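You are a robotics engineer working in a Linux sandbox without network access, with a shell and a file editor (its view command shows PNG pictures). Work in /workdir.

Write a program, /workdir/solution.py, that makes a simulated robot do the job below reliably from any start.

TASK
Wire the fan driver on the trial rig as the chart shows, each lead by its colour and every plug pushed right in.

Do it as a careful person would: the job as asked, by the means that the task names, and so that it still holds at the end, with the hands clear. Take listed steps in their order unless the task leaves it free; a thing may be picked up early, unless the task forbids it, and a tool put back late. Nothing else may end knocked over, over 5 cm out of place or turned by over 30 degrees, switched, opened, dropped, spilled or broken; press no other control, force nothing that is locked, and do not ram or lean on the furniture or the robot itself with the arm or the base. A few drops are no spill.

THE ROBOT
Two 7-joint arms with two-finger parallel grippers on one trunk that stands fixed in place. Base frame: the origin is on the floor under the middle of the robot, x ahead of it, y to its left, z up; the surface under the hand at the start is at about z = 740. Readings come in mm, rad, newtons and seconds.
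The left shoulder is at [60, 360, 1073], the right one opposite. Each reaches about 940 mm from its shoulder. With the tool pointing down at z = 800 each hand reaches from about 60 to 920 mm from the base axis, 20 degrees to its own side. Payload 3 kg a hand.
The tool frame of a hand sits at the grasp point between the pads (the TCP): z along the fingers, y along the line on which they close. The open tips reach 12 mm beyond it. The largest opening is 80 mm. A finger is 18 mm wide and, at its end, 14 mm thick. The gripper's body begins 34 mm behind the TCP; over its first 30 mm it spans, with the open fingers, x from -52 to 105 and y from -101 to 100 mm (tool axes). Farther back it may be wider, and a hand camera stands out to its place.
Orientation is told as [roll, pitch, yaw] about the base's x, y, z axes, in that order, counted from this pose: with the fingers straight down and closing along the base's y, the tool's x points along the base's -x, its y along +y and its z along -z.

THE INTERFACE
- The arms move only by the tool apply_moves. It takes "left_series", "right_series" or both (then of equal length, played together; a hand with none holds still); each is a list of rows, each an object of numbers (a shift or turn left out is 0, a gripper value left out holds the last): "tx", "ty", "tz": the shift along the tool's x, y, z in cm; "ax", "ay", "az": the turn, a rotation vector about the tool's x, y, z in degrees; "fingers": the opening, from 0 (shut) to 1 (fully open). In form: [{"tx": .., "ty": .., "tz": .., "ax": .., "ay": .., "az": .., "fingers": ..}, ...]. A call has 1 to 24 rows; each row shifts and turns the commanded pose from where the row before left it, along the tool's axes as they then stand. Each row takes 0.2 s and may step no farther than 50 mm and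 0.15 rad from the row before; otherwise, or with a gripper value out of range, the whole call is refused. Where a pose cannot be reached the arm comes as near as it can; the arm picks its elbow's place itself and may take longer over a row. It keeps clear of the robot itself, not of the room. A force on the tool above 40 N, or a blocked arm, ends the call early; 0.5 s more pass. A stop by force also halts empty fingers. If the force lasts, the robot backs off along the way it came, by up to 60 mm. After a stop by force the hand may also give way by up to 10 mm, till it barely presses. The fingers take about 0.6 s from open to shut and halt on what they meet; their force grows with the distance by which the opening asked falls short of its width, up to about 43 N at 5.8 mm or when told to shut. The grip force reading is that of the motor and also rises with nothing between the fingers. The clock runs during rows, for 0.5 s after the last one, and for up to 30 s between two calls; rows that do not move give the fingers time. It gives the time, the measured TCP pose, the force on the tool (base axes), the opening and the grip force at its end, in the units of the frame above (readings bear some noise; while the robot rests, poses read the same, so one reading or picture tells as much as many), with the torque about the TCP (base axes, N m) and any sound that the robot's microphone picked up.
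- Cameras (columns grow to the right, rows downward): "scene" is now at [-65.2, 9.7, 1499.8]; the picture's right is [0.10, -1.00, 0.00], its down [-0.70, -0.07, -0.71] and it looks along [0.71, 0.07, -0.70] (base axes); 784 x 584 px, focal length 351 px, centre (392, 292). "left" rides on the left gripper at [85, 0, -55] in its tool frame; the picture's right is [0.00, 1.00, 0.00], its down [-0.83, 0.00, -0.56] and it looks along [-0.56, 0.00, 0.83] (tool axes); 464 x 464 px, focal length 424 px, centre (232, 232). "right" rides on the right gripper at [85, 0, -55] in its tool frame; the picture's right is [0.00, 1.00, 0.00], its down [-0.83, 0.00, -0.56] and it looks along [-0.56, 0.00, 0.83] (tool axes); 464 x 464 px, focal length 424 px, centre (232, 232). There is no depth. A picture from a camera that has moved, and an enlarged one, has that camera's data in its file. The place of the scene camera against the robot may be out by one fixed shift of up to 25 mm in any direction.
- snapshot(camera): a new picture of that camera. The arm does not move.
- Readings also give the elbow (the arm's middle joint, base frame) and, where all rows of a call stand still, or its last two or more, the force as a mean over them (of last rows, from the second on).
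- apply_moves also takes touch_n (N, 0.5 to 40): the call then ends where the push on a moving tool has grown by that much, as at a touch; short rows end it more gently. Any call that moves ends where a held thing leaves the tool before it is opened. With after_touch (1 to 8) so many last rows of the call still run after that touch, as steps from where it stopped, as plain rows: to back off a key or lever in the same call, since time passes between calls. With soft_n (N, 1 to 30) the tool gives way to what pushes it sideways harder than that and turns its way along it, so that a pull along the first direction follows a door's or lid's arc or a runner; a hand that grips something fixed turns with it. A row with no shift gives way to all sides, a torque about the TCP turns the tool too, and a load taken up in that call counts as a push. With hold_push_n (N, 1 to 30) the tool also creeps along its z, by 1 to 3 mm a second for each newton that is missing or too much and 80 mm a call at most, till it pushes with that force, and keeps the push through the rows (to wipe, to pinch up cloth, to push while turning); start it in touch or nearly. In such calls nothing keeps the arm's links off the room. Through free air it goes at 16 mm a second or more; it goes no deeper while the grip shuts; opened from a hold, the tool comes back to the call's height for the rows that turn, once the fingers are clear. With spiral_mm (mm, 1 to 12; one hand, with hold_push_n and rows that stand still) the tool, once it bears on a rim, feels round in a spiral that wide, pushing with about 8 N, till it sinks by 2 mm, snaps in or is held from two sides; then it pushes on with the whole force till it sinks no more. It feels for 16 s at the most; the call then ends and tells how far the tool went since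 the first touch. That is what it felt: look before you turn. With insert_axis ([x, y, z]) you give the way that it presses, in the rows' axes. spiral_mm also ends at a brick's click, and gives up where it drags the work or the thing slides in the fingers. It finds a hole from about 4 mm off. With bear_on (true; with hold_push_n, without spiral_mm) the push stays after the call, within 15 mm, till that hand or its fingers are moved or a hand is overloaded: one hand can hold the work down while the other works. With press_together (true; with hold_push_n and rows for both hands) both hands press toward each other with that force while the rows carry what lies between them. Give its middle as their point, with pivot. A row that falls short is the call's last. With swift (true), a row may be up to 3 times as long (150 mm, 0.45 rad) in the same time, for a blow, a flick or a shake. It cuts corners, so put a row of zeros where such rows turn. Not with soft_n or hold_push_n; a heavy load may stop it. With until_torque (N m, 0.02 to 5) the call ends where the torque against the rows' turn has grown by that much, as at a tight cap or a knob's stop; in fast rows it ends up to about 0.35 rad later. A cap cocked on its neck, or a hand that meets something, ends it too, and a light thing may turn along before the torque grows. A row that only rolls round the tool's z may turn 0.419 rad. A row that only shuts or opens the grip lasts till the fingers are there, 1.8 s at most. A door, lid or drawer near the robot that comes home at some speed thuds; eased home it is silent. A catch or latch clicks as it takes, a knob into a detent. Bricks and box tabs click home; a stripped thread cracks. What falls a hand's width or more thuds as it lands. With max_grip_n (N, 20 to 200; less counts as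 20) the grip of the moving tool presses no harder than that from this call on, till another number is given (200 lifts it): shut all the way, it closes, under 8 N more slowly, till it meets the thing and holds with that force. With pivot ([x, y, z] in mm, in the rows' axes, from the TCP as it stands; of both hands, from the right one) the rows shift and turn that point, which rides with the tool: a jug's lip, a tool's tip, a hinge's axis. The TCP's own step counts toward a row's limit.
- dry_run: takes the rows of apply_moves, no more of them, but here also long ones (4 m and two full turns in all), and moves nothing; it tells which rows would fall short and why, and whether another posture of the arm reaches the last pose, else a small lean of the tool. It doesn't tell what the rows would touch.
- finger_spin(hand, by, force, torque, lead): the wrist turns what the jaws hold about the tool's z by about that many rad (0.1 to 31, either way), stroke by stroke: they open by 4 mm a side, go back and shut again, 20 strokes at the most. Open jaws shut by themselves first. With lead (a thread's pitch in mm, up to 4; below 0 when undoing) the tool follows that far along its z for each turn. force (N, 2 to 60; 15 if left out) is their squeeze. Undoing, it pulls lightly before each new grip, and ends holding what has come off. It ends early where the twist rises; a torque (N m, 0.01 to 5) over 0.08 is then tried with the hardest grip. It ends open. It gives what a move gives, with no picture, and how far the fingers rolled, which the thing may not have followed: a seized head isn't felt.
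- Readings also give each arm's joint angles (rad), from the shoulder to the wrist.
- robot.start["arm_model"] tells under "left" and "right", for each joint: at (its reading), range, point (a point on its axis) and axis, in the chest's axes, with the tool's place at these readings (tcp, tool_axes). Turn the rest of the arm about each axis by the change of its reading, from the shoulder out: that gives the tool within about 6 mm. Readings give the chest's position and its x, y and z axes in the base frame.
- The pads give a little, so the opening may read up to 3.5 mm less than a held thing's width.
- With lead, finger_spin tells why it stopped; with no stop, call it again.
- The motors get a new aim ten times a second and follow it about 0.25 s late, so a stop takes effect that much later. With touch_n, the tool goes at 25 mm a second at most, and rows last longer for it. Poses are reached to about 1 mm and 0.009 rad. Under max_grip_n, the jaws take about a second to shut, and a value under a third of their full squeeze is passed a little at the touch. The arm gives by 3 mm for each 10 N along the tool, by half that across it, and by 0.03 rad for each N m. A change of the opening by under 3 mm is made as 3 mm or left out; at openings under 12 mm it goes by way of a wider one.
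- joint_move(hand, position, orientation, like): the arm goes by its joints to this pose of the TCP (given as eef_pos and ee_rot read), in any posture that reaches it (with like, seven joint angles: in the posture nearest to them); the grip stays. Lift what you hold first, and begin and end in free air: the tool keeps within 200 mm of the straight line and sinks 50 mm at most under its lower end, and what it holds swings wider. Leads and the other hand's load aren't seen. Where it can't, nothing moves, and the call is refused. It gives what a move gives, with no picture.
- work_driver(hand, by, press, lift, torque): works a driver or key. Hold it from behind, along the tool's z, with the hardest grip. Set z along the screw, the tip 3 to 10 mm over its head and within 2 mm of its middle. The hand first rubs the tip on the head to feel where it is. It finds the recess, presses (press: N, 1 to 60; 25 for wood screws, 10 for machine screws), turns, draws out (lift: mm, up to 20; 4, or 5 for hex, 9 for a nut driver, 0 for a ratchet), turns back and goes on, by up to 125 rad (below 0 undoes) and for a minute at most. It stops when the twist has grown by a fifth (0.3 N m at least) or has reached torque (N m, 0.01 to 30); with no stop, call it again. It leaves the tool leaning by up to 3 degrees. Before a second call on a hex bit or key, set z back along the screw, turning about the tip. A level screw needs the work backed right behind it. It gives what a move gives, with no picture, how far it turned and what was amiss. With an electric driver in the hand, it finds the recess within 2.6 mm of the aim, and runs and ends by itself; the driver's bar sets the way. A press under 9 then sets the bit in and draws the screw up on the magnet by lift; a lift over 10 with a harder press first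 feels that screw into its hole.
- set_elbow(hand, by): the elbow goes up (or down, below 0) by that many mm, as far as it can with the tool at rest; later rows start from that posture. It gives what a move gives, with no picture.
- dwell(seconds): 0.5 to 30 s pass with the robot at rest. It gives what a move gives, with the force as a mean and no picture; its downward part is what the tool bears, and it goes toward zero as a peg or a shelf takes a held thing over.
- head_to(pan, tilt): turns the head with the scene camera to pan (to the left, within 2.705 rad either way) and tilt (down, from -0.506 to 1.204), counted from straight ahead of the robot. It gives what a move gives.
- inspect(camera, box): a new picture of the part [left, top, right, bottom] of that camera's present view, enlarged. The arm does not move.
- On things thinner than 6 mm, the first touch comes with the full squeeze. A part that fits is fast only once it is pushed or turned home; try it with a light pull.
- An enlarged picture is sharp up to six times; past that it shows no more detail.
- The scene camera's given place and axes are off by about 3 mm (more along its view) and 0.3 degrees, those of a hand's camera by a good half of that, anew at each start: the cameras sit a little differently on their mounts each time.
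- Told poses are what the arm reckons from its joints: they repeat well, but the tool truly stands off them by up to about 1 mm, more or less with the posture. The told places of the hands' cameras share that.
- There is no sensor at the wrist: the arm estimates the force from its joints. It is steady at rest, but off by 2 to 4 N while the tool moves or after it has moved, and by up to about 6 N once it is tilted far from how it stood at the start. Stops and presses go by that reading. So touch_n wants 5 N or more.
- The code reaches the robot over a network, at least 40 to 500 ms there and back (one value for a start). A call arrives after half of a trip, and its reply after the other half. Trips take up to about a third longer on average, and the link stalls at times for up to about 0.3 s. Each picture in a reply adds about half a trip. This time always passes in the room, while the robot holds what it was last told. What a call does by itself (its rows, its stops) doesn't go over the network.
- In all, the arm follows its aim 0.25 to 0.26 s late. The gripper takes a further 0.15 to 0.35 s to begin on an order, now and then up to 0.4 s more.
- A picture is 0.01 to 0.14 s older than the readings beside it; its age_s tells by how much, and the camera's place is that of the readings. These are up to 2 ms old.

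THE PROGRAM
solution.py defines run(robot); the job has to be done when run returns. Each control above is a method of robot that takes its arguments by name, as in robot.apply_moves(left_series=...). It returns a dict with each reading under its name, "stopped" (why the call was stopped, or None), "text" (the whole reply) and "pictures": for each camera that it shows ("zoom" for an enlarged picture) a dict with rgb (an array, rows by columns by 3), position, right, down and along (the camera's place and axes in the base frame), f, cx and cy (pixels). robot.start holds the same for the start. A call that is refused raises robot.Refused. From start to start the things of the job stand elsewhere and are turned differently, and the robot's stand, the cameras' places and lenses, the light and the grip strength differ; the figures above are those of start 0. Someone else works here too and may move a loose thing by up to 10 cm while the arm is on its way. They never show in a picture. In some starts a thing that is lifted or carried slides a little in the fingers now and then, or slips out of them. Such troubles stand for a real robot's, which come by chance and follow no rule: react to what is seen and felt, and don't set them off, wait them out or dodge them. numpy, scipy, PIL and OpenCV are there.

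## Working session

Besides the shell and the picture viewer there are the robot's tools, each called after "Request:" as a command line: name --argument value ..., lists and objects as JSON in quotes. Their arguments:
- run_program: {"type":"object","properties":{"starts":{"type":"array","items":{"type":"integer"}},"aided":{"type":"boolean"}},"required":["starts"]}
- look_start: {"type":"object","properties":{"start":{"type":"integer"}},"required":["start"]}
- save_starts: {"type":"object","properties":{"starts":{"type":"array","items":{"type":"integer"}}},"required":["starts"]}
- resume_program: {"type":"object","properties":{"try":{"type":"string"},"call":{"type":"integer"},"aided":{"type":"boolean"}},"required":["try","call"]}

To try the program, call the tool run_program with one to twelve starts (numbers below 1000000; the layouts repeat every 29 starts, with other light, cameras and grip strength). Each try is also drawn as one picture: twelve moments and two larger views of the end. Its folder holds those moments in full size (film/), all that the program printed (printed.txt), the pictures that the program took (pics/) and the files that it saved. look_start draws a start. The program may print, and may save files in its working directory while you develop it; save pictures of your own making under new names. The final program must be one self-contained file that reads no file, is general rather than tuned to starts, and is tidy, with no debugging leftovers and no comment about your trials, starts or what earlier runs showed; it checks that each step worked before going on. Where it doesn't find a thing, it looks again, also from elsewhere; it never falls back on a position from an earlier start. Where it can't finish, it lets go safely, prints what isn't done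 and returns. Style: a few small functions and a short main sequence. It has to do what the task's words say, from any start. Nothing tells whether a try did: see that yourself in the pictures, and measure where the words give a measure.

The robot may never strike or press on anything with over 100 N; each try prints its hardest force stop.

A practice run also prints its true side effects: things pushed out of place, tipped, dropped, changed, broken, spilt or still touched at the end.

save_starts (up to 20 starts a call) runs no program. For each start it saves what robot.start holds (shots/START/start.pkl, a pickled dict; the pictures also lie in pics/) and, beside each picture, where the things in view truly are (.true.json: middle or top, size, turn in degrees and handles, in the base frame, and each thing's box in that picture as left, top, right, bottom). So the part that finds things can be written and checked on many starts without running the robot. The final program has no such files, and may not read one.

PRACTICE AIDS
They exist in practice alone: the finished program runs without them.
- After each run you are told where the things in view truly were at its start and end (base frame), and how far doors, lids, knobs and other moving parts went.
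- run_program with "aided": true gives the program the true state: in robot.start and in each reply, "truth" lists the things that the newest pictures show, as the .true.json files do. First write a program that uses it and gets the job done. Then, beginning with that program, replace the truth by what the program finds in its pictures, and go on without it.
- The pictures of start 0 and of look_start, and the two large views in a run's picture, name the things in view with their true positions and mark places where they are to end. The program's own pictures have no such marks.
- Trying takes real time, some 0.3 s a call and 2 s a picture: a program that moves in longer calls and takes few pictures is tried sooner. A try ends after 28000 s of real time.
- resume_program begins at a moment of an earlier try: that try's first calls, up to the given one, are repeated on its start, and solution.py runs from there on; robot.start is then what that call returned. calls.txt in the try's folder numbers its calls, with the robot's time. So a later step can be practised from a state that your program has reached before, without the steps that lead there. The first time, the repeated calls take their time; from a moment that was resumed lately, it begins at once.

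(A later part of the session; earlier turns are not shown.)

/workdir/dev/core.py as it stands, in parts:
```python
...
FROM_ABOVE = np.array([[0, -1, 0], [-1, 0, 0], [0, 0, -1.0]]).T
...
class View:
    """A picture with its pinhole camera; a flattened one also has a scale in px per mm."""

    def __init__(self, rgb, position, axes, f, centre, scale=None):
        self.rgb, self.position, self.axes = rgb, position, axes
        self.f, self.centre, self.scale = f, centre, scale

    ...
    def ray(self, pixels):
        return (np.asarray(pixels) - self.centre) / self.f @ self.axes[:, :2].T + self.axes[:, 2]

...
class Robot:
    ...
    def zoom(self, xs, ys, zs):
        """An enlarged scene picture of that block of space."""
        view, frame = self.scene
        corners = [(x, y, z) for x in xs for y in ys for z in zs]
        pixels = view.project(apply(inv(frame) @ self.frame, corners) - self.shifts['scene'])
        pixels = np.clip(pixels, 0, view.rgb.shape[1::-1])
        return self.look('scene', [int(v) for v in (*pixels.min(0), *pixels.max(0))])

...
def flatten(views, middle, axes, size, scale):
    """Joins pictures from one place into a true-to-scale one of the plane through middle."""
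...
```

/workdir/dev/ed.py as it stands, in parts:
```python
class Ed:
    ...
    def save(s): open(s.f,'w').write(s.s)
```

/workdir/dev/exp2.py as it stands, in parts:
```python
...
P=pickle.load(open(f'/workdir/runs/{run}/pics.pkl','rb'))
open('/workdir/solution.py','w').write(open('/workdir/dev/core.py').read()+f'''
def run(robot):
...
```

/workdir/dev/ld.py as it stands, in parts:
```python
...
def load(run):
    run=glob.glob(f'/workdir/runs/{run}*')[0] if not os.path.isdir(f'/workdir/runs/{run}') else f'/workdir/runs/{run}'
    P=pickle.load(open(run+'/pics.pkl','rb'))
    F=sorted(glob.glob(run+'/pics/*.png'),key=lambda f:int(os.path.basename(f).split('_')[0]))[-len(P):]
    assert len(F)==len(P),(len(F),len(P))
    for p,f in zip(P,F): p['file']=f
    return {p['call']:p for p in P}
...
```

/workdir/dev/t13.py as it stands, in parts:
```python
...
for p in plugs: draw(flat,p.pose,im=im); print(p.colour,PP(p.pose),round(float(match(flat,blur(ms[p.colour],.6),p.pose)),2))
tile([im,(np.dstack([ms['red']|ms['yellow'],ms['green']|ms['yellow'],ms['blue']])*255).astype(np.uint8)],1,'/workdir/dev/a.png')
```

Request:
run_program --starts '[136,137,138,139,140,141,142,143,144,145,146,147]'

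```text
start 136: the program ran to its end; ended at 1013 s after 614 calls; force stops 1, the hardest at 40 N; side effects: none; picture: runs/042_start136/film.png
truly, at the start (base frame, mm): red lead middle [650.0, 107.0, 743.0]; red plug middle [659.0, 364.0, 747.0], turned 177.0 degrees; red plug middle [642.0, -149.0, 747.0], turned -1.0 degrees; blue lead middle [600.0, -119.0, 743.0]; blue plug middle [600.0, 97.0, 747.0], turned 172.0 degrees; blue plug middle [600.0, -336.0, 747.0], turned 5.0 degrees; green lead middle [555.0, 106.0, 743.0]; green plug middle [604.0, 352.0, 747.0], turned 168.0 degrees; green plug middle [525.0, -143.0, 747.0], turned -2.0 degrees; yellow lead middle [499.0, -139.0, 743.0]; yellow plug middle [433.0, 154.0, 747.0], turned 13.0 degrees; yellow plug middle [563.0, -434.0, 747.0], turned -168.0 degrees
truly, at the end (base frame, mm): red lead middle [622.0, 121.0, 758.0]; red plug middle [696.0, 305.0, 774.0], turned -88.0 degrees; red plug middle [696.0, 27.0, 774.0], turned -90.0 degrees; blue lead middle [594.0, -88.0, 754.0]; blue plug middle [696.0, -27.0, 774.0], turned -85.0 degrees; blue plug middle [696.0, -190.0, 774.0], turned -92.0 degrees; green lead middle [581.0, 49.0, 753.0]; green plug middle [696.0, 185.0, 774.0], turned -65.0 degrees; green plug middle [696.0, -81.0, 774.0], turned 92.0 degrees; yellow lead middle [575.0, -121.0, 752.0]; yellow plug middle [696.0, 81.0, 774.0], turned -80.0 degrees; yellow plug middle [696.0, -310.0, 774.0], turned -94.0 degrees

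start 137: the program ran to its end; ended at 703 s after 457 calls; force stops 0; side effects: none; picture: runs/042_start137/film.png
truly, at the start (base frame, mm): red lead middle [689.0, -16.0, 743.0]; red plug middle [678.0, 239.0, 747.0], turned 178.0 degrees; red plug middle [706.0, -272.0, 747.0], turned 5.0 degrees; blue lead middle [669.0, 58.0, 743.0]; blue plug middle [664.0, 271.0, 747.0], turned -8.0 degrees; blue plug middle [717.0, -152.0, 747.0], turned -146.0 degrees; green lead middle [597.0, 134.0, 743.0]; green plug middle [622.0, 385.0, 747.0], turned 174.0 degrees; green plug middle [575.0, -116.0, 747.0], turned -5.0 degrees; yellow lead middle [510.0, 37.0, 743.0]; yellow plug middle [484.0, 338.0, 747.0], turned 5.0 degrees; yellow plug middle [534.0, -263.0, 747.0], turned -176.0 degrees
truly, at the end (base frame, mm): red lead middle [636.0, 209.0, 759.0]; red plug middle [746.0, 355.0, 774.0], turned 91.0 degrees; red plug middle [746.0, 77.0, 774.0], turned -88.0 degrees; blue lead middle [642.0, -36.0, 754.0]; blue plug middle [746.0, 23.0, 774.0], turned -84.0 degrees; blue plug middle [746.0, -140.0, 774.0], turned -91.0 degrees; green lead middle [632.0, 106.0, 754.0]; green plug middle [746.0, 235.0, 774.0], turned 85.0 degrees; green plug middle [746.0, -31.0, 774.0], turned -92.0 degrees; yellow lead middle [623.0, -61.0, 755.0]; yellow plug middle [746.0, 131.0, 774.0], turned -88.0 degrees; yellow plug middle [746.0, -260.0, 774.0], turned -92.0 degrees

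start 138: the program ran to its end; ended at 1032 s after 705 calls; force stops 0; side effects: none; picture: runs/042_start138/film.png
truly, at the start (base frame, mm): red lead middle [652.0, 213.0, 744.0]; red plug middle [658.0, 469.0, 747.0], turned 178.0 degrees; red plug middle [660.0, -43.0, 747.0], turned 0.0 degrees; blue lead middle [627.0, -71.0, 743.0]; blue plug middle [675.0, 139.0, 747.0], turned -9.0 degrees; blue plug middle [566.0, -278.0, 747.0], turned 163.0 degrees; green lead middle [581.0, 40.0, 743.0]; green plug middle [536.0, 286.0, 747.0], turned -170.0 degrees; green plug middle [649.0, -199.0, 747.0], turned 25.0 degrees; yellow lead middle [566.0, 123.0, 743.0]; yellow plug middle [570.0, 424.0, 747.0], turned 0.0 degrees; yellow plug middle [559.0, -178.0, 747.0], turned 179.0 degrees
truly, at the end (base frame, mm): red lead middle [644.0, 235.0, 763.0]; red plug middle [696.0, 405.0, 774.0], turned -89.0 degrees; red plug middle [696.0, 127.0, 774.0], turned 90.0 degrees; blue lead middle [631.0, 42.0, 753.0]; blue plug middle [696.0, 74.0, 774.0], turned 88.0 degrees; blue plug middle [696.0, -90.0, 774.0], turned 95.0 degrees; green lead middle [580.0, 151.0, 756.0]; green plug middle [696.0, 285.0, 773.0], turned -91.0 degrees; green plug middle [696.0, 19.0, 774.0], turned -90.0 degrees; yellow lead middle [588.0, -6.0, 754.0]; yellow plug middle [696.0, 181.0, 774.0], turned -81.0 degrees; yellow plug middle [696.0, -210.0, 774.0], turned -90.0 degrees

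start 139: the program ran to its end; ended at 671 s after 449 calls; force stops 0; side effects: none; picture: runs/042_start139/film.png
truly, at the start (base frame, mm): red lead middle [632.0, 106.0, 743.0]; red plug middle [628.0, 350.0, 747.0], turned -17.0 degrees; red plug middle [636.0, -141.0, 747.0], turned 171.0 degrees; blue lead middle [623.0, 88.0, 743.0]; blue plug middle [676.0, 298.0, 747.0], turned 163.0 degrees; blue plug middle [566.0, -120.0, 747.0], turned -3.0 degrees; green lead middle [524.0, 95.0, 743.0]; green plug middle [561.0, 343.0, 747.0], turned 170.0 degrees; green plug middle [529.0, -150.0, 747.0], turned 17.0 degrees; yellow lead middle [475.0, 27.0, 743.0]; yellow plug middle [471.0, 329.0, 747.0], turned 1.0 degrees; yellow plug middle [477.0, -274.0, 747.0], turned -180.0 degrees
truly, at the end (base frame, mm): red lead middle [597.0, 241.0, 758.0]; red plug middle [696.0, 405.0, 774.0], turned 89.0 degrees; red plug middle [696.0, 127.0, 774.0], turned 90.0 degrees; blue lead middle [595.0, 13.0, 753.0]; blue plug middle [696.0, 73.0, 774.0], turned 73.0 degrees; blue plug middle [696.0, -90.0, 774.0], turned -92.0 degrees; green lead middle [586.0, 167.0, 756.0]; green plug middle [696.0, 285.0, 773.0], turned -82.0 degrees; green plug middle [696.0, 19.0, 774.0], turned 115.0 degrees; yellow lead middle [590.0, -6.0, 754.0]; yellow plug middle [696.0, 181.0, 774.0], turned -87.0 degrees; yellow plug middle [696.0, -210.0, 774.0], turned -92.0 degrees

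start 140: the program ran to its end; ended at 651 s after 467 calls; force stops 0; side effects: none; picture: runs/042_start140/film.png
truly, at the start (base frame, mm): red lead middle [621.0, 64.0, 743.0]; red plug middle [624.0, 320.0, 747.0], turned 179.0 degrees; red plug middle [621.0, -192.0, 747.0], turned 0.0 degrees; blue lead middle [669.0, -89.0, 743.0]; blue plug middle [659.0, 126.0, 747.0], turned 174.0 degrees; blue plug middle [678.0, -306.0, 747.0], turned 7.0 degrees; green lead middle [550.0, 176.0, 743.0]; green plug middle [605.0, 421.0, 747.0], turned 167.0 degrees; green plug middle [496.0, -70.0, 747.0], turned -12.0 degrees; yellow lead middle [508.0, 61.0, 743.0]; yellow plug middle [547.0, 360.0, 747.0], turned -7.0 degrees; yellow plug middle [468.0, -237.0, 747.0], turned 172.0 degrees
truly, at the end (base frame, mm): red lead middle [586.0, 203.0, 756.0]; red plug middle [696.0, 355.0, 774.0], turned -88.0 degrees; red plug middle [696.0, 77.0, 774.0], turned -92.0 degrees; blue lead middle [589.0, -70.0, 753.0]; blue plug middle [696.0, 23.0, 774.0], turned -76.0 degrees; blue plug middle [696.0, -140.0, 774.0], turned -92.0 degrees; green lead middle [590.0, 122.0, 754.0]; green plug middle [696.0, 235.0, 774.0], turned -88.0 degrees; green plug middle [696.0, -31.0, 774.0], turned -90.0 degrees; yellow lead middle [585.0, -38.0, 753.0]; yellow plug middle [696.0, 131.0, 774.0], turned -78.0 degrees; yellow plug middle [696.0, -260.0, 774.0], turned -96.0 degrees

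start 141: the program ran to its end; ended at 595 s after 425 calls; force stops 0; side effects: none; picture: runs/042_start141/film.png
truly, at the start (base frame, mm): red lead middle [591.0, 50.0, 744.0]; red plug middle [584.0, 298.0, 747.0], turned 17.0 degrees; red plug middle [488.0, -169.0, 747.0], turned 135.0 degrees; blue lead middle [618.0, -61.0, 743.0]; blue plug middle [664.0, 150.0, 747.0], turned 163.0 degrees; blue plug middle [572.0, -272.0, 747.0], turned -6.0 degrees; green lead middle [589.0, -23.0, 744.0]; green plug middle [551.0, 220.0, 747.0], turned 177.0 degrees; green plug middle [633.0, -268.0, 747.0], turned -2.0 degrees; yellow lead middle [496.0, -105.0, 743.0]; yellow plug middle [435.0, 190.0, 747.0], turned 12.0 degrees; yellow plug middle [555.0, -400.0, 747.0], turned -169.0 degrees
truly, at the end (base frame, mm): red lead middle [606.0, 184.0, 754.0]; red plug middle [696.0, 305.0, 774.0], turned 84.0 degrees; red plug middle [696.0, 27.0, 774.0], turned -89.0 degrees; blue lead middle [589.0, -101.0, 755.0]; blue plug middle [696.0, -27.0, 774.0], turned -84.0 degrees; blue plug middle [696.0, -190.0, 774.0], turned -91.0 degrees; green lead middle [583.0, 38.0, 754.0]; green plug middle [696.0, 185.0, 774.0], turned -85.0 degrees; green plug middle [696.0, -81.0, 774.0], turned -89.0 degrees; yellow lead middle [572.0, -113.0, 753.0]; yellow plug middle [696.0, 81.0, 774.0], turned -87.0 degrees; yellow plug middle [696.0, -310.0, 774.0], turned -94.0 degrees

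start 142: the program ran to its end; ended at 822 s after 531 calls; force stops 0; side effects: none; picture: runs/042_start142/film.png
truly, at the start (base frame, mm): red lead middle [634.0, -80.0, 743.0]; red plug middle [646.0, 175.0, 747.0], turned -172.0 degrees; red plug middle [625.0, -335.0, 747.0], turned -2.0 degrees; blue lead middle [631.0, -45.0, 743.0]; blue plug middle [597.0, 167.0, 747.0], turned 161.0 degrees; blue plug middle [657.0, -259.0, 747.0], turned 123.0 degrees; green lead middle [560.0, 48.0, 743.0]; green plug middle [597.0, 295.0, 747.0], turned 172.0 degrees; green plug middle [521.0, -197.0, 747.0], turned -6.0 degrees; yellow lead middle [534.0, 56.0, 743.0]; yellow plug middle [466.0, 349.0, 747.0], turned 14.0 degrees; yellow plug middle [604.0, -237.0, 747.0], turned -169.0 degrees
truly, at the end (base frame, mm): red lead middle [620.0, 123.0, 769.0]; red plug middle [696.0, 304.0, 774.0], turned 93.0 degrees; red plug middle [696.0, 27.0, 774.0], turned 92.0 degrees; blue lead middle [613.0, -59.0, 768.0]; blue plug middle [696.0, -27.0, 774.0], turned 90.0 degrees; blue plug middle [696.0, -189.0, 774.0], turned 87.0 degrees; green lead middle [598.0, 32.0, 768.0]; green plug middle [696.0, 185.0, 773.0], turned -88.0 degrees; green plug middle [696.0, -81.0, 774.0], turned -90.0 degrees; yellow lead middle [605.0, -94.0, 758.0]; yellow plug middle [696.0, 81.0, 774.0], turned 89.0 degrees; yellow plug middle [696.0, -310.0, 774.0], turned 92.0 degrees

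start 143: the program ran to its end; ended at 532 s after 379 calls; force stops 0; side effects: none; picture: runs/042_start143/film.png
truly, at the start (base frame, mm): red lead middle [670.0, 0.0, 743.0]; red plug middle [608.0, 244.0, 747.0], turned 7.0 degrees; red plug middle [702.0, -246.0, 747.0], turned 170.0 degrees; blue lead middle [572.0, -57.0, 743.0]; blue plug middle [531.0, 156.0, 747.0], turned -178.0 degrees; blue plug middle [612.0, -269.0, 747.0], turned 16.0 degrees; green lead middle [675.0, 93.0, 743.0]; green plug middle [698.0, 343.0, 747.0], turned -6.0 degrees; green plug middle [643.0, -155.0, 747.0], turned 177.0 degrees; yellow lead middle [552.0, -67.0, 743.0]; yellow plug middle [491.0, 228.0, 747.0], turned 12.0 degrees; yellow plug middle [611.0, -363.0, 747.0], turned -169.0 degrees
truly, at the end (base frame, mm): red lead middle [644.0, 131.0, 756.0]; red plug middle [746.0, 305.0, 774.0], turned -90.0 degrees; red plug middle [746.0, 27.0, 774.0], turned -91.0 degrees; blue lead middle [643.0, -87.0, 756.0]; blue plug middle [746.0, -190.0, 774.0], turned -117.0 degrees; green lead middle [631.0, 55.0, 751.0]; green plug middle [746.0, 185.0, 774.0], turned -44.0 degrees; green plug middle [746.0, -81.0, 773.0], turned -120.0 degrees; yellow lead middle [626.0, -115.0, 753.0]; yellow plug middle [746.0, 81.0, 774.0], turned -85.0 degrees; yellow plug middle [746.0, -310.0, 774.0], turned -92.0 degrees

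start 144: the program ran to its end; ended at 607 s after 451 calls; force stops 0; side effects: none; picture: runs/042_start144/film.png
truly, at the start (base frame, mm): red lead middle [655.0, 168.0, 743.0]; red plug middle [627.0, 422.0, 747.0], turned -174.0 degrees; red plug middle [684.0, -87.0, 747.0], turned 7.0 degrees; blue lead middle [600.0, 143.0, 743.0]; blue plug middle [625.0, 356.0, 747.0], turned 176.0 degrees; blue plug middle [521.0, -51.0, 747.0], turned -40.0 degrees; green lead middle [565.0, 226.0, 743.0]; green plug middle [586.0, 466.0, 747.0], turned -173.0 degrees; green plug middle [532.0, -5.0, 747.0], turned 19.0 degrees; yellow lead middle [599.0, -57.0, 743.0]; yellow plug middle [526.0, 234.0, 747.0], turned 17.0 degrees; yellow plug middle [665.0, -350.0, 747.0], turned -168.0 degrees
truly, at the end (base frame, mm): red lead middle [673.0, 274.0, 754.0]; red plug middle [746.0, 405.0, 774.0], turned 89.0 degrees; blue lead middle [646.0, 19.0, 756.0]; blue plug middle [746.0, 73.0, 774.0], turned -90.0 degrees; blue plug middle [746.0, -90.0, 774.0], turned 93.0 degrees; green lead middle [630.0, 159.0, 755.0]; green plug middle [746.0, 285.0, 774.0], turned 89.0 degrees; green plug middle [746.0, 19.0, 774.0], turned 91.0 degrees; yellow lead middle [624.0, -23.0, 754.0]; yellow plug middle [746.0, 181.0, 774.0], turned -85.0 degrees; yellow plug middle [746.0, -210.0, 774.0], turned -91.0 degrees

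start 145: the program ran to its end; ended at 719 s after 470 calls; force stops 0; side effects: none; picture: runs/042_start145/film.png
truly, at the start (base frame, mm): red lead middle [616.0, 149.0, 743.0]; red plug middle [593.0, 404.0, 747.0], turned -161.0 degrees; red plug middle [643.0, -105.0, 747.0], turned 6.0 degrees; blue lead middle [662.0, -20.0, 743.0]; blue plug middle [672.0, 195.0, 747.0], turned 168.0 degrees; blue plug middle [652.0, -237.0, 747.0], turned 4.0 degrees; green lead middle [535.0, 217.0, 743.0]; green plug middle [548.0, 468.0, 747.0], turned 177.0 degrees; green plug middle [523.0, -34.0, 747.0], turned -2.0 degrees; yellow lead middle [585.0, 174.0, 743.0]; yellow plug middle [608.0, 475.0, 747.0], turned -4.0 degrees; yellow plug middle [567.0, -126.0, 747.0], turned 175.0 degrees
truly, at the end (base frame, mm): red lead middle [629.0, 271.0, 760.0]; red plug middle [696.0, 455.0, 774.0], turned -90.0 degrees; red plug middle [696.0, 177.0, 774.0], turned 89.0 degrees; blue lead middle [602.0, 72.0, 757.0]; blue plug middle [696.0, 123.0, 774.0], turned 88.0 degrees; blue plug middle [696.0, -40.0, 774.0], turned 94.0 degrees; green lead middle [580.0, 198.0, 753.0]; green plug middle [696.0, 335.0, 774.0], turned -81.0 degrees; green plug middle [696.0, 69.0, 774.0], turned -121.0 degrees; yellow lead middle [579.0, 41.0, 750.0]; yellow plug middle [696.0, 231.0, 774.0], turned -80.0 degrees; yellow plug middle [696.0, -160.0, 774.0], turned -92.0 degrees

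start 146: the program ran to its end; ended at 505 s after 379 calls; force stops 0; side effects: none; picture: runs/042_start146/film.png
truly, at the start (base frame, mm): red lead middle [639.0, 73.0, 743.0]; red plug middle [639.0, 329.0, 747.0], turned 180.0 degrees; red plug middle [640.0, -183.0, 747.0], turned 1.0 degrees; blue lead middle [727.0, -136.0, 743.0]; blue plug middle [731.0, 80.0, 747.0], turned 170.0 degrees; blue plug middle [723.0, -353.0, 747.0], turned 4.0 degrees; green lead middle [549.0, 3.0, 743.0]; green plug middle [604.0, 247.0, 747.0], turned 166.0 degrees; green plug middle [488.0, -238.0, 747.0], turned -12.0 degrees; yellow lead middle [524.0, -80.0, 743.0]; yellow plug middle [517.0, 222.0, 747.0], turned 1.0 degrees; yellow plug middle [534.0, -381.0, 747.0], turned -179.0 degrees
truly, at the end (base frame, mm): red lead middle [646.0, 135.0, 752.0]; red plug middle [746.0, 305.0, 774.0], turned 88.0 degrees; red plug middle [746.0, 27.0, 774.0], turned 74.0 degrees; blue lead middle [644.0, -88.0, 754.0]; blue plug middle [746.0, -27.0, 774.0], turned 87.0 degrees; blue plug middle [746.0, -190.0, 774.0], turned 91.0 degrees; green lead middle [630.0, 49.0, 753.0]; green plug middle [746.0, 185.0, 774.0], turned 84.0 degrees; green plug middle [746.0, -81.0, 774.0], turned 104.0 degrees; yellow lead middle [623.0, -113.0, 753.0]; yellow plug middle [746.0, 81.0, 774.0], turned -86.0 degrees; yellow plug middle [746.0, -310.0, 774.0], turned -93.0 degrees

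start 147: the program ran to its end; ended at 698 s after 493 calls; force stops 0; side effects: none; picture: runs/042_start147/film.png
truly, at the start (base frame, mm): red lead middle [650.0, 144.0, 743.0]; red plug middle [683.0, 398.0, 747.0], turned 172.0 degrees; red plug middle [620.0, -110.0, 747.0], turned -6.0 degrees; blue lead middle [562.0, -135.0, 743.0]; blue plug middle [577.0, 81.0, 747.0], turned 167.0 degrees; blue plug middle [546.0, -351.0, 747.0], turned 1.0 degrees; green lead middle [595.0, -29.0, 743.0]; green plug middle [592.0, 222.0, 747.0], turned -180.0 degrees; green plug middle [599.0, -280.0, 747.0], turned 1.0 degrees; yellow lead middle [470.0, -65.0, 743.0]; yellow plug middle [455.0, 236.0, 747.0], turned 3.0 degrees; yellow plug middle [483.0, -365.0, 747.0], turned -178.0 degrees
truly, at the end (base frame, mm): red lead middle [579.0, 167.0, 754.0]; red plug middle [696.0, 305.0, 774.0], turned -84.0 degrees; red plug middle [696.0, 27.0, 774.0], turned -89.0 degrees; blue lead middle [591.0, -113.0, 754.0]; blue plug middle [696.0, -27.0, 774.0], turned 90.0 degrees; blue plug middle [696.0, -190.0, 774.0], turned 92.0 degrees; green lead middle [581.0, 43.0, 754.0]; green plug middle [696.0, 185.0, 774.0], turned -86.0 degrees; green plug middle [696.0, -81.0, 774.0], turned -92.0 degrees; yellow lead middle [574.0, -109.0, 751.0]; yellow plug middle [696.0, 81.0, 774.0], turned -88.0 degrees; yellow plug middle [696.0, -310.0, 774.0], turned -95.0 degrees
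```

```bash
cd /workdir; ls runs/042_start136; cat runs/042_start13[6-9]/printed.txt runs/042_start14?/printed.txt | head; grep -v -E '^[0-9]+ [0-9.]+ s \w+$' runs/042_start136/calls.txt | head -5; cat > dev/endz.py <<'E'
import sys,glob,json,os
sys.path.insert(0,'/workdir/dev')
from core import *
from PIL import Image
ims=[]
for run in sys.argv[1:]:
    F=sorted(glob.glob(f'/workdir/runs/{run}/pics/*zoom.png'),key=lambda f:int(os.path.basename(f).split('_')[0]))[-3:]
    vs=[]
    for f in F:
        j=json.load(open(f[:-4]+'.json'))
        if not vs and not ims: print({k:v for k,v in j.items()})
        g=lambda *ks: next(j[k] for k in ks if k in j)
        vs.append(View(np.array(Image.open(f).convert('RGB')),np.array(j['position']),np.array([j['right'],j['down'],j['along']]).T,j['f'],np.array([j['cx'],j['cy']])-.5))
    v=vs[1]; mid=v.position+v.axes[:,2]*0; r=v.ray(np.array(v.rgb.shape[1::-1])/2); c=v.position+r*(740-v.position[2])/r[2]
    im=flatten(vs,(c[0]+25,c[1],774),FROM_ABOVE,(740,270),1).rgb.copy()
    cv2.putText(im,run[4:],(5,262),0,0.6,(255,0,255),2); ims.append(im)
Image.fromarray(np.vstack([np.hstack(ims[k:k+2]) for k in range(0,len(ims),2)])).save('/workdir/dev/a.png')
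E
python3 dev/endz.py $(ls runs | grep ^042)
```

```text
calls.txt
film
film.png
pics
printed.txt
solution.py
{'position': [-69.4, -0.1, 1493.1], 'right': [-0.0018, -1.0, 0.0001], 'down': [-0.7515, 0.0013, -0.6597], 'along': [0.6597, -0.0012, -0.7515], 'f': 1362.9, 'cx': -222.8, 'cy': 264.2, 'age_s': 0.044}
```

View /workdir/dev/a.png

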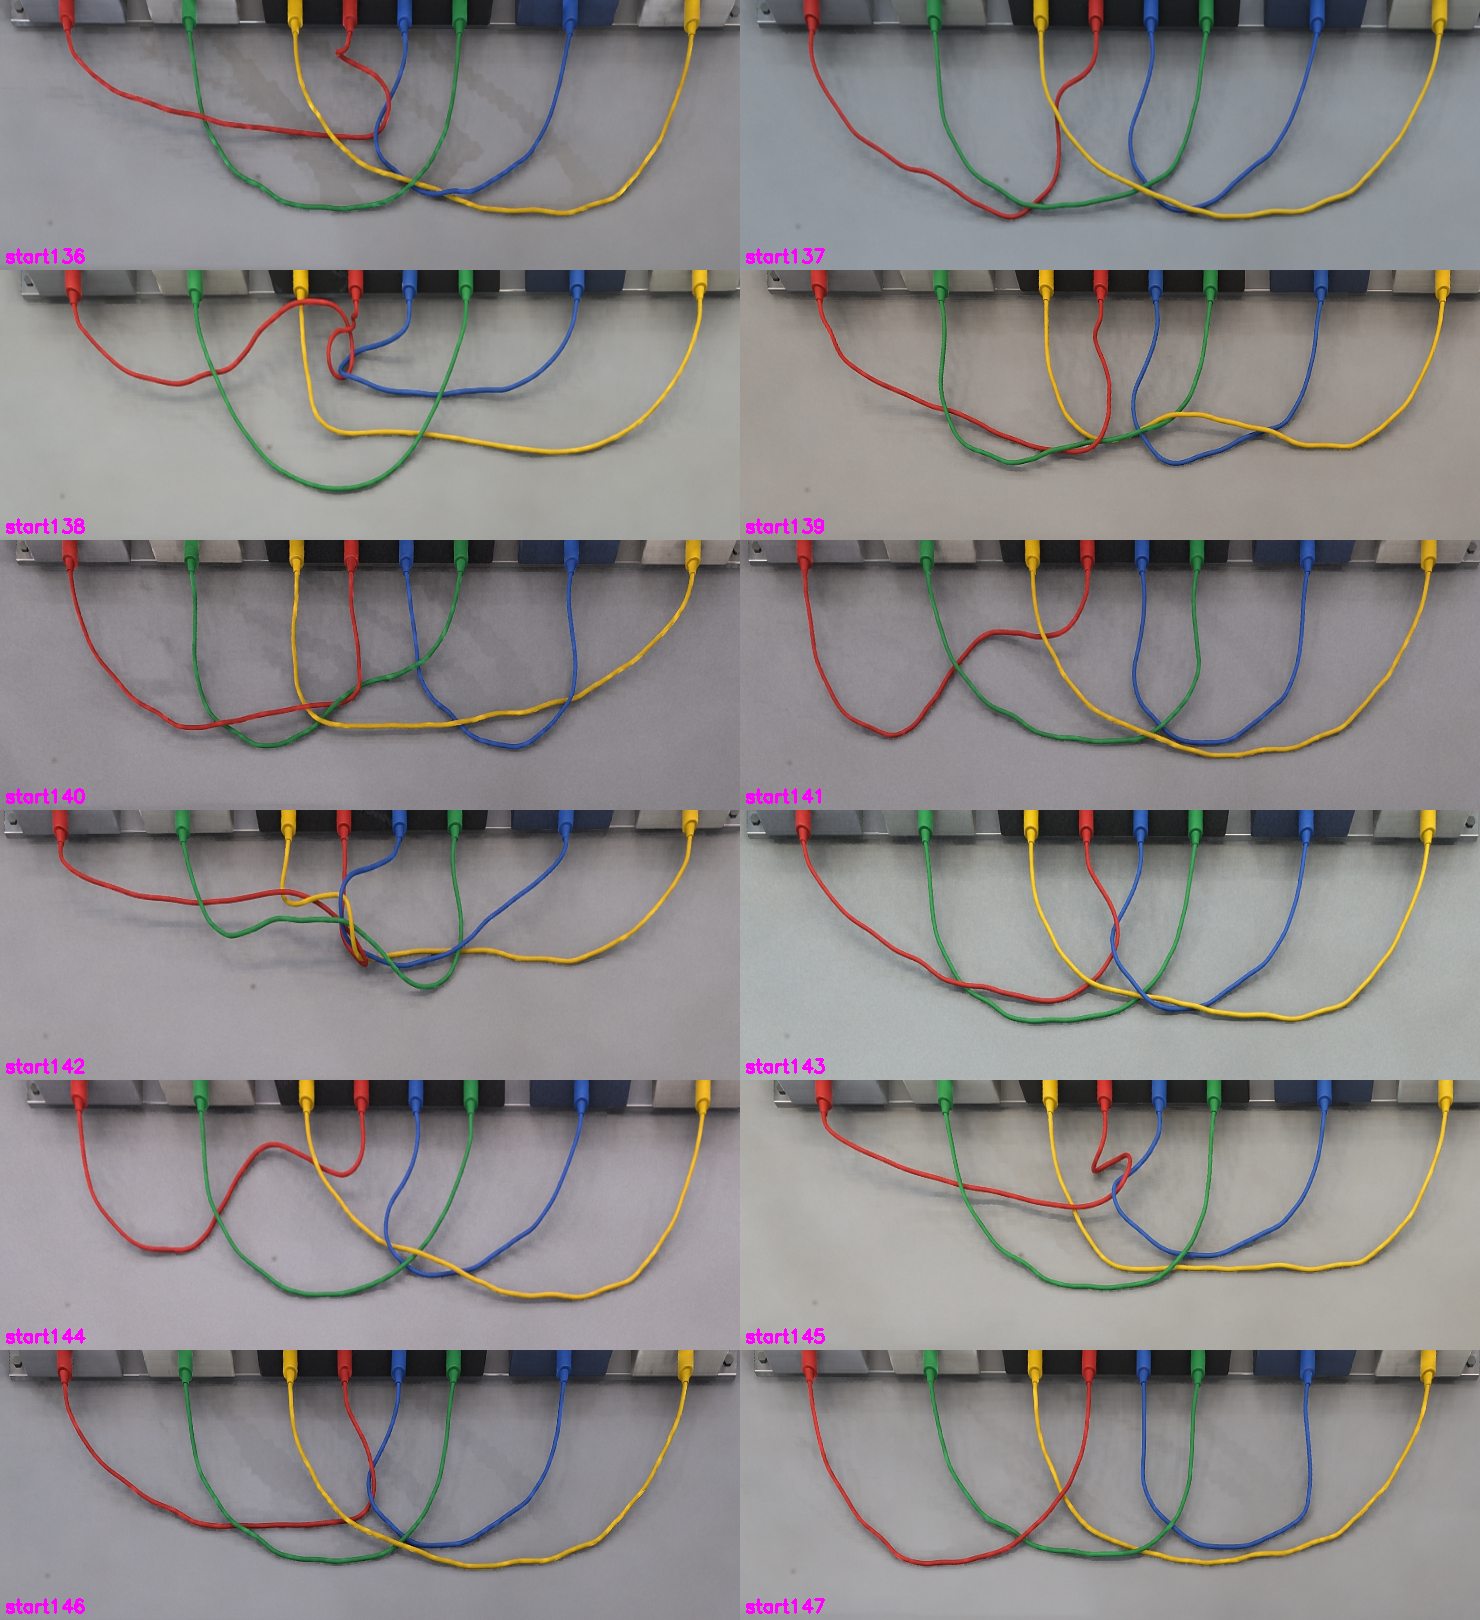

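```bash
cd /workdir; md5sum solution.py dev/core.py; ls runs | tail -15; cat dev/endz.py
```

```text
f9d7d08479e4a2bb95e250efbd0fdea6  solution.py
f9d7d08479e4a2bb95e250efbd0fdea6  dev/core.py
040_start134
040_start135
041_start135
042_start136
042_start137
042_start138
042_start139
042_start140
042_start141
042_start142
042_start143
042_start144
042_start145
042_start146
042_start147
import sys,glob,json,os
sys.path.insert(0,'/workdir/dev')
from core import *
from PIL import Image
ims=[]
for run in sys.argv[1:]:
    F=sorted(glob.glob(f'/workdir/runs/{run}/pics/*zoom.png'),key=lambda f:int(os.path.basename(f).split('_')[0]))[-3:]
    vs=[]
    for f in F:
        j=json.load(open(f[:-4]+'.json'))
        if not vs and not ims: print({k:v for k,v in j.items()})
        g=lambda *ks: next(j[k] for k in ks if k in j)
        vs.append(View(np.array(Image.open(f).convert('RGB')),np.array(j['position']),np.array([j['right'],j['down'],j['along']]).T,j['f'],np.array([j['cx'],j['cy']])-.5))
    v=vs[1]; mid=v.position+v.axes[:,2]*0; r=v.ray(np.array(v.rgb.shape[1::-1])/2); c=v.position+r*(740-v.position[2])/r[2]
    im=flatten(vs,(c[0]+25,c[1],774),FROM_ABOVE,(740,270),1).rgb.copy()
    cv2.putText(im,run[4:],(5,262),0,0.6,(255,0,255),2); ims.append(im)
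Image.fromarray(np.vstack([np.hstack(ims[k:k+2]) for k in range(0,len(ims),2)])).save('/workdir/dev/a.png')
```

```bash
cd /workdir; for s in 143 144; do echo == $s; ls runs/042_start$s; ls runs/042_start$s/film; cat runs/042_start$s/printed.txt; ls runs/042_start$s/pics | tail -24; done; for s in 136 138; do echo == $s; head -5 runs/042_start$s/calls.txt; grep -n -i -E "force|stop|thud|slip|left the" runs/042_start$s/calls.txt | head; done
```

```text
== 143
calls.txt
film
film.png
pics
printed.txt
solution.py
00_0s.png
01_18s.png
02_40s.png
03_75s.png
04_100s.png
05_132s.png
06_170s.png
07_213s.png
08_267s.png
09_356s.png
10_441s.png
11_532s.png
354_zoom.json
354_zoom.png
357_zoom.json
357_zoom.png
360_zoom.json
360_zoom.png
381_zoom.json
381_zoom.png
382_zoom.json
382_zoom.png
383_zoom.json
383_zoom.png
387_right.json
387_right.png
397_zoom.json
397_zoom.png
400_zoom.json
400_zoom.png
421_zoom.json
421_zoom.png
422_zoom.json
422_zoom.png
423_zoom.json
423_zoom.png
== 144
calls.txt
film
film.png
pics
printed.txt
solution.py
00_0s.png
01_18s.png
02_56s.png
03_84s.png
04_112s.png
05_139s.png
06_199s.png
07_248s.png
08_311s.png
09_385s.png
10_530s.png
11_607s.png
422_left.json
422_left.png
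432_zoom.json
432_zoom.png
435_zoom.json
435_zoom.png
456_zoom.json
456_zoom.png
457_zoom.json
457_zoom.png
458_zoom.json
458_zoom.png
462_left.json
462_left.png
471_zoom.json
471_zoom.png
474_zoom.json
474_zoom.png
496_zoom.json
496_zoom.png
497_zoom.json
497_zoom.png
498_zoom.json
498_zoom.png
== 136
1 2.1 s apply_moves
2 5.0 s apply_moves
3 6.3 s head_to
4 6.6 s snapshot
5 7.0 s inspect
== 138
1 1.8 s apply_moves
2 3.9 s apply_moves
3 5.1 s head_to
4 5.1 s snapshot
5 5.2 s inspect
```

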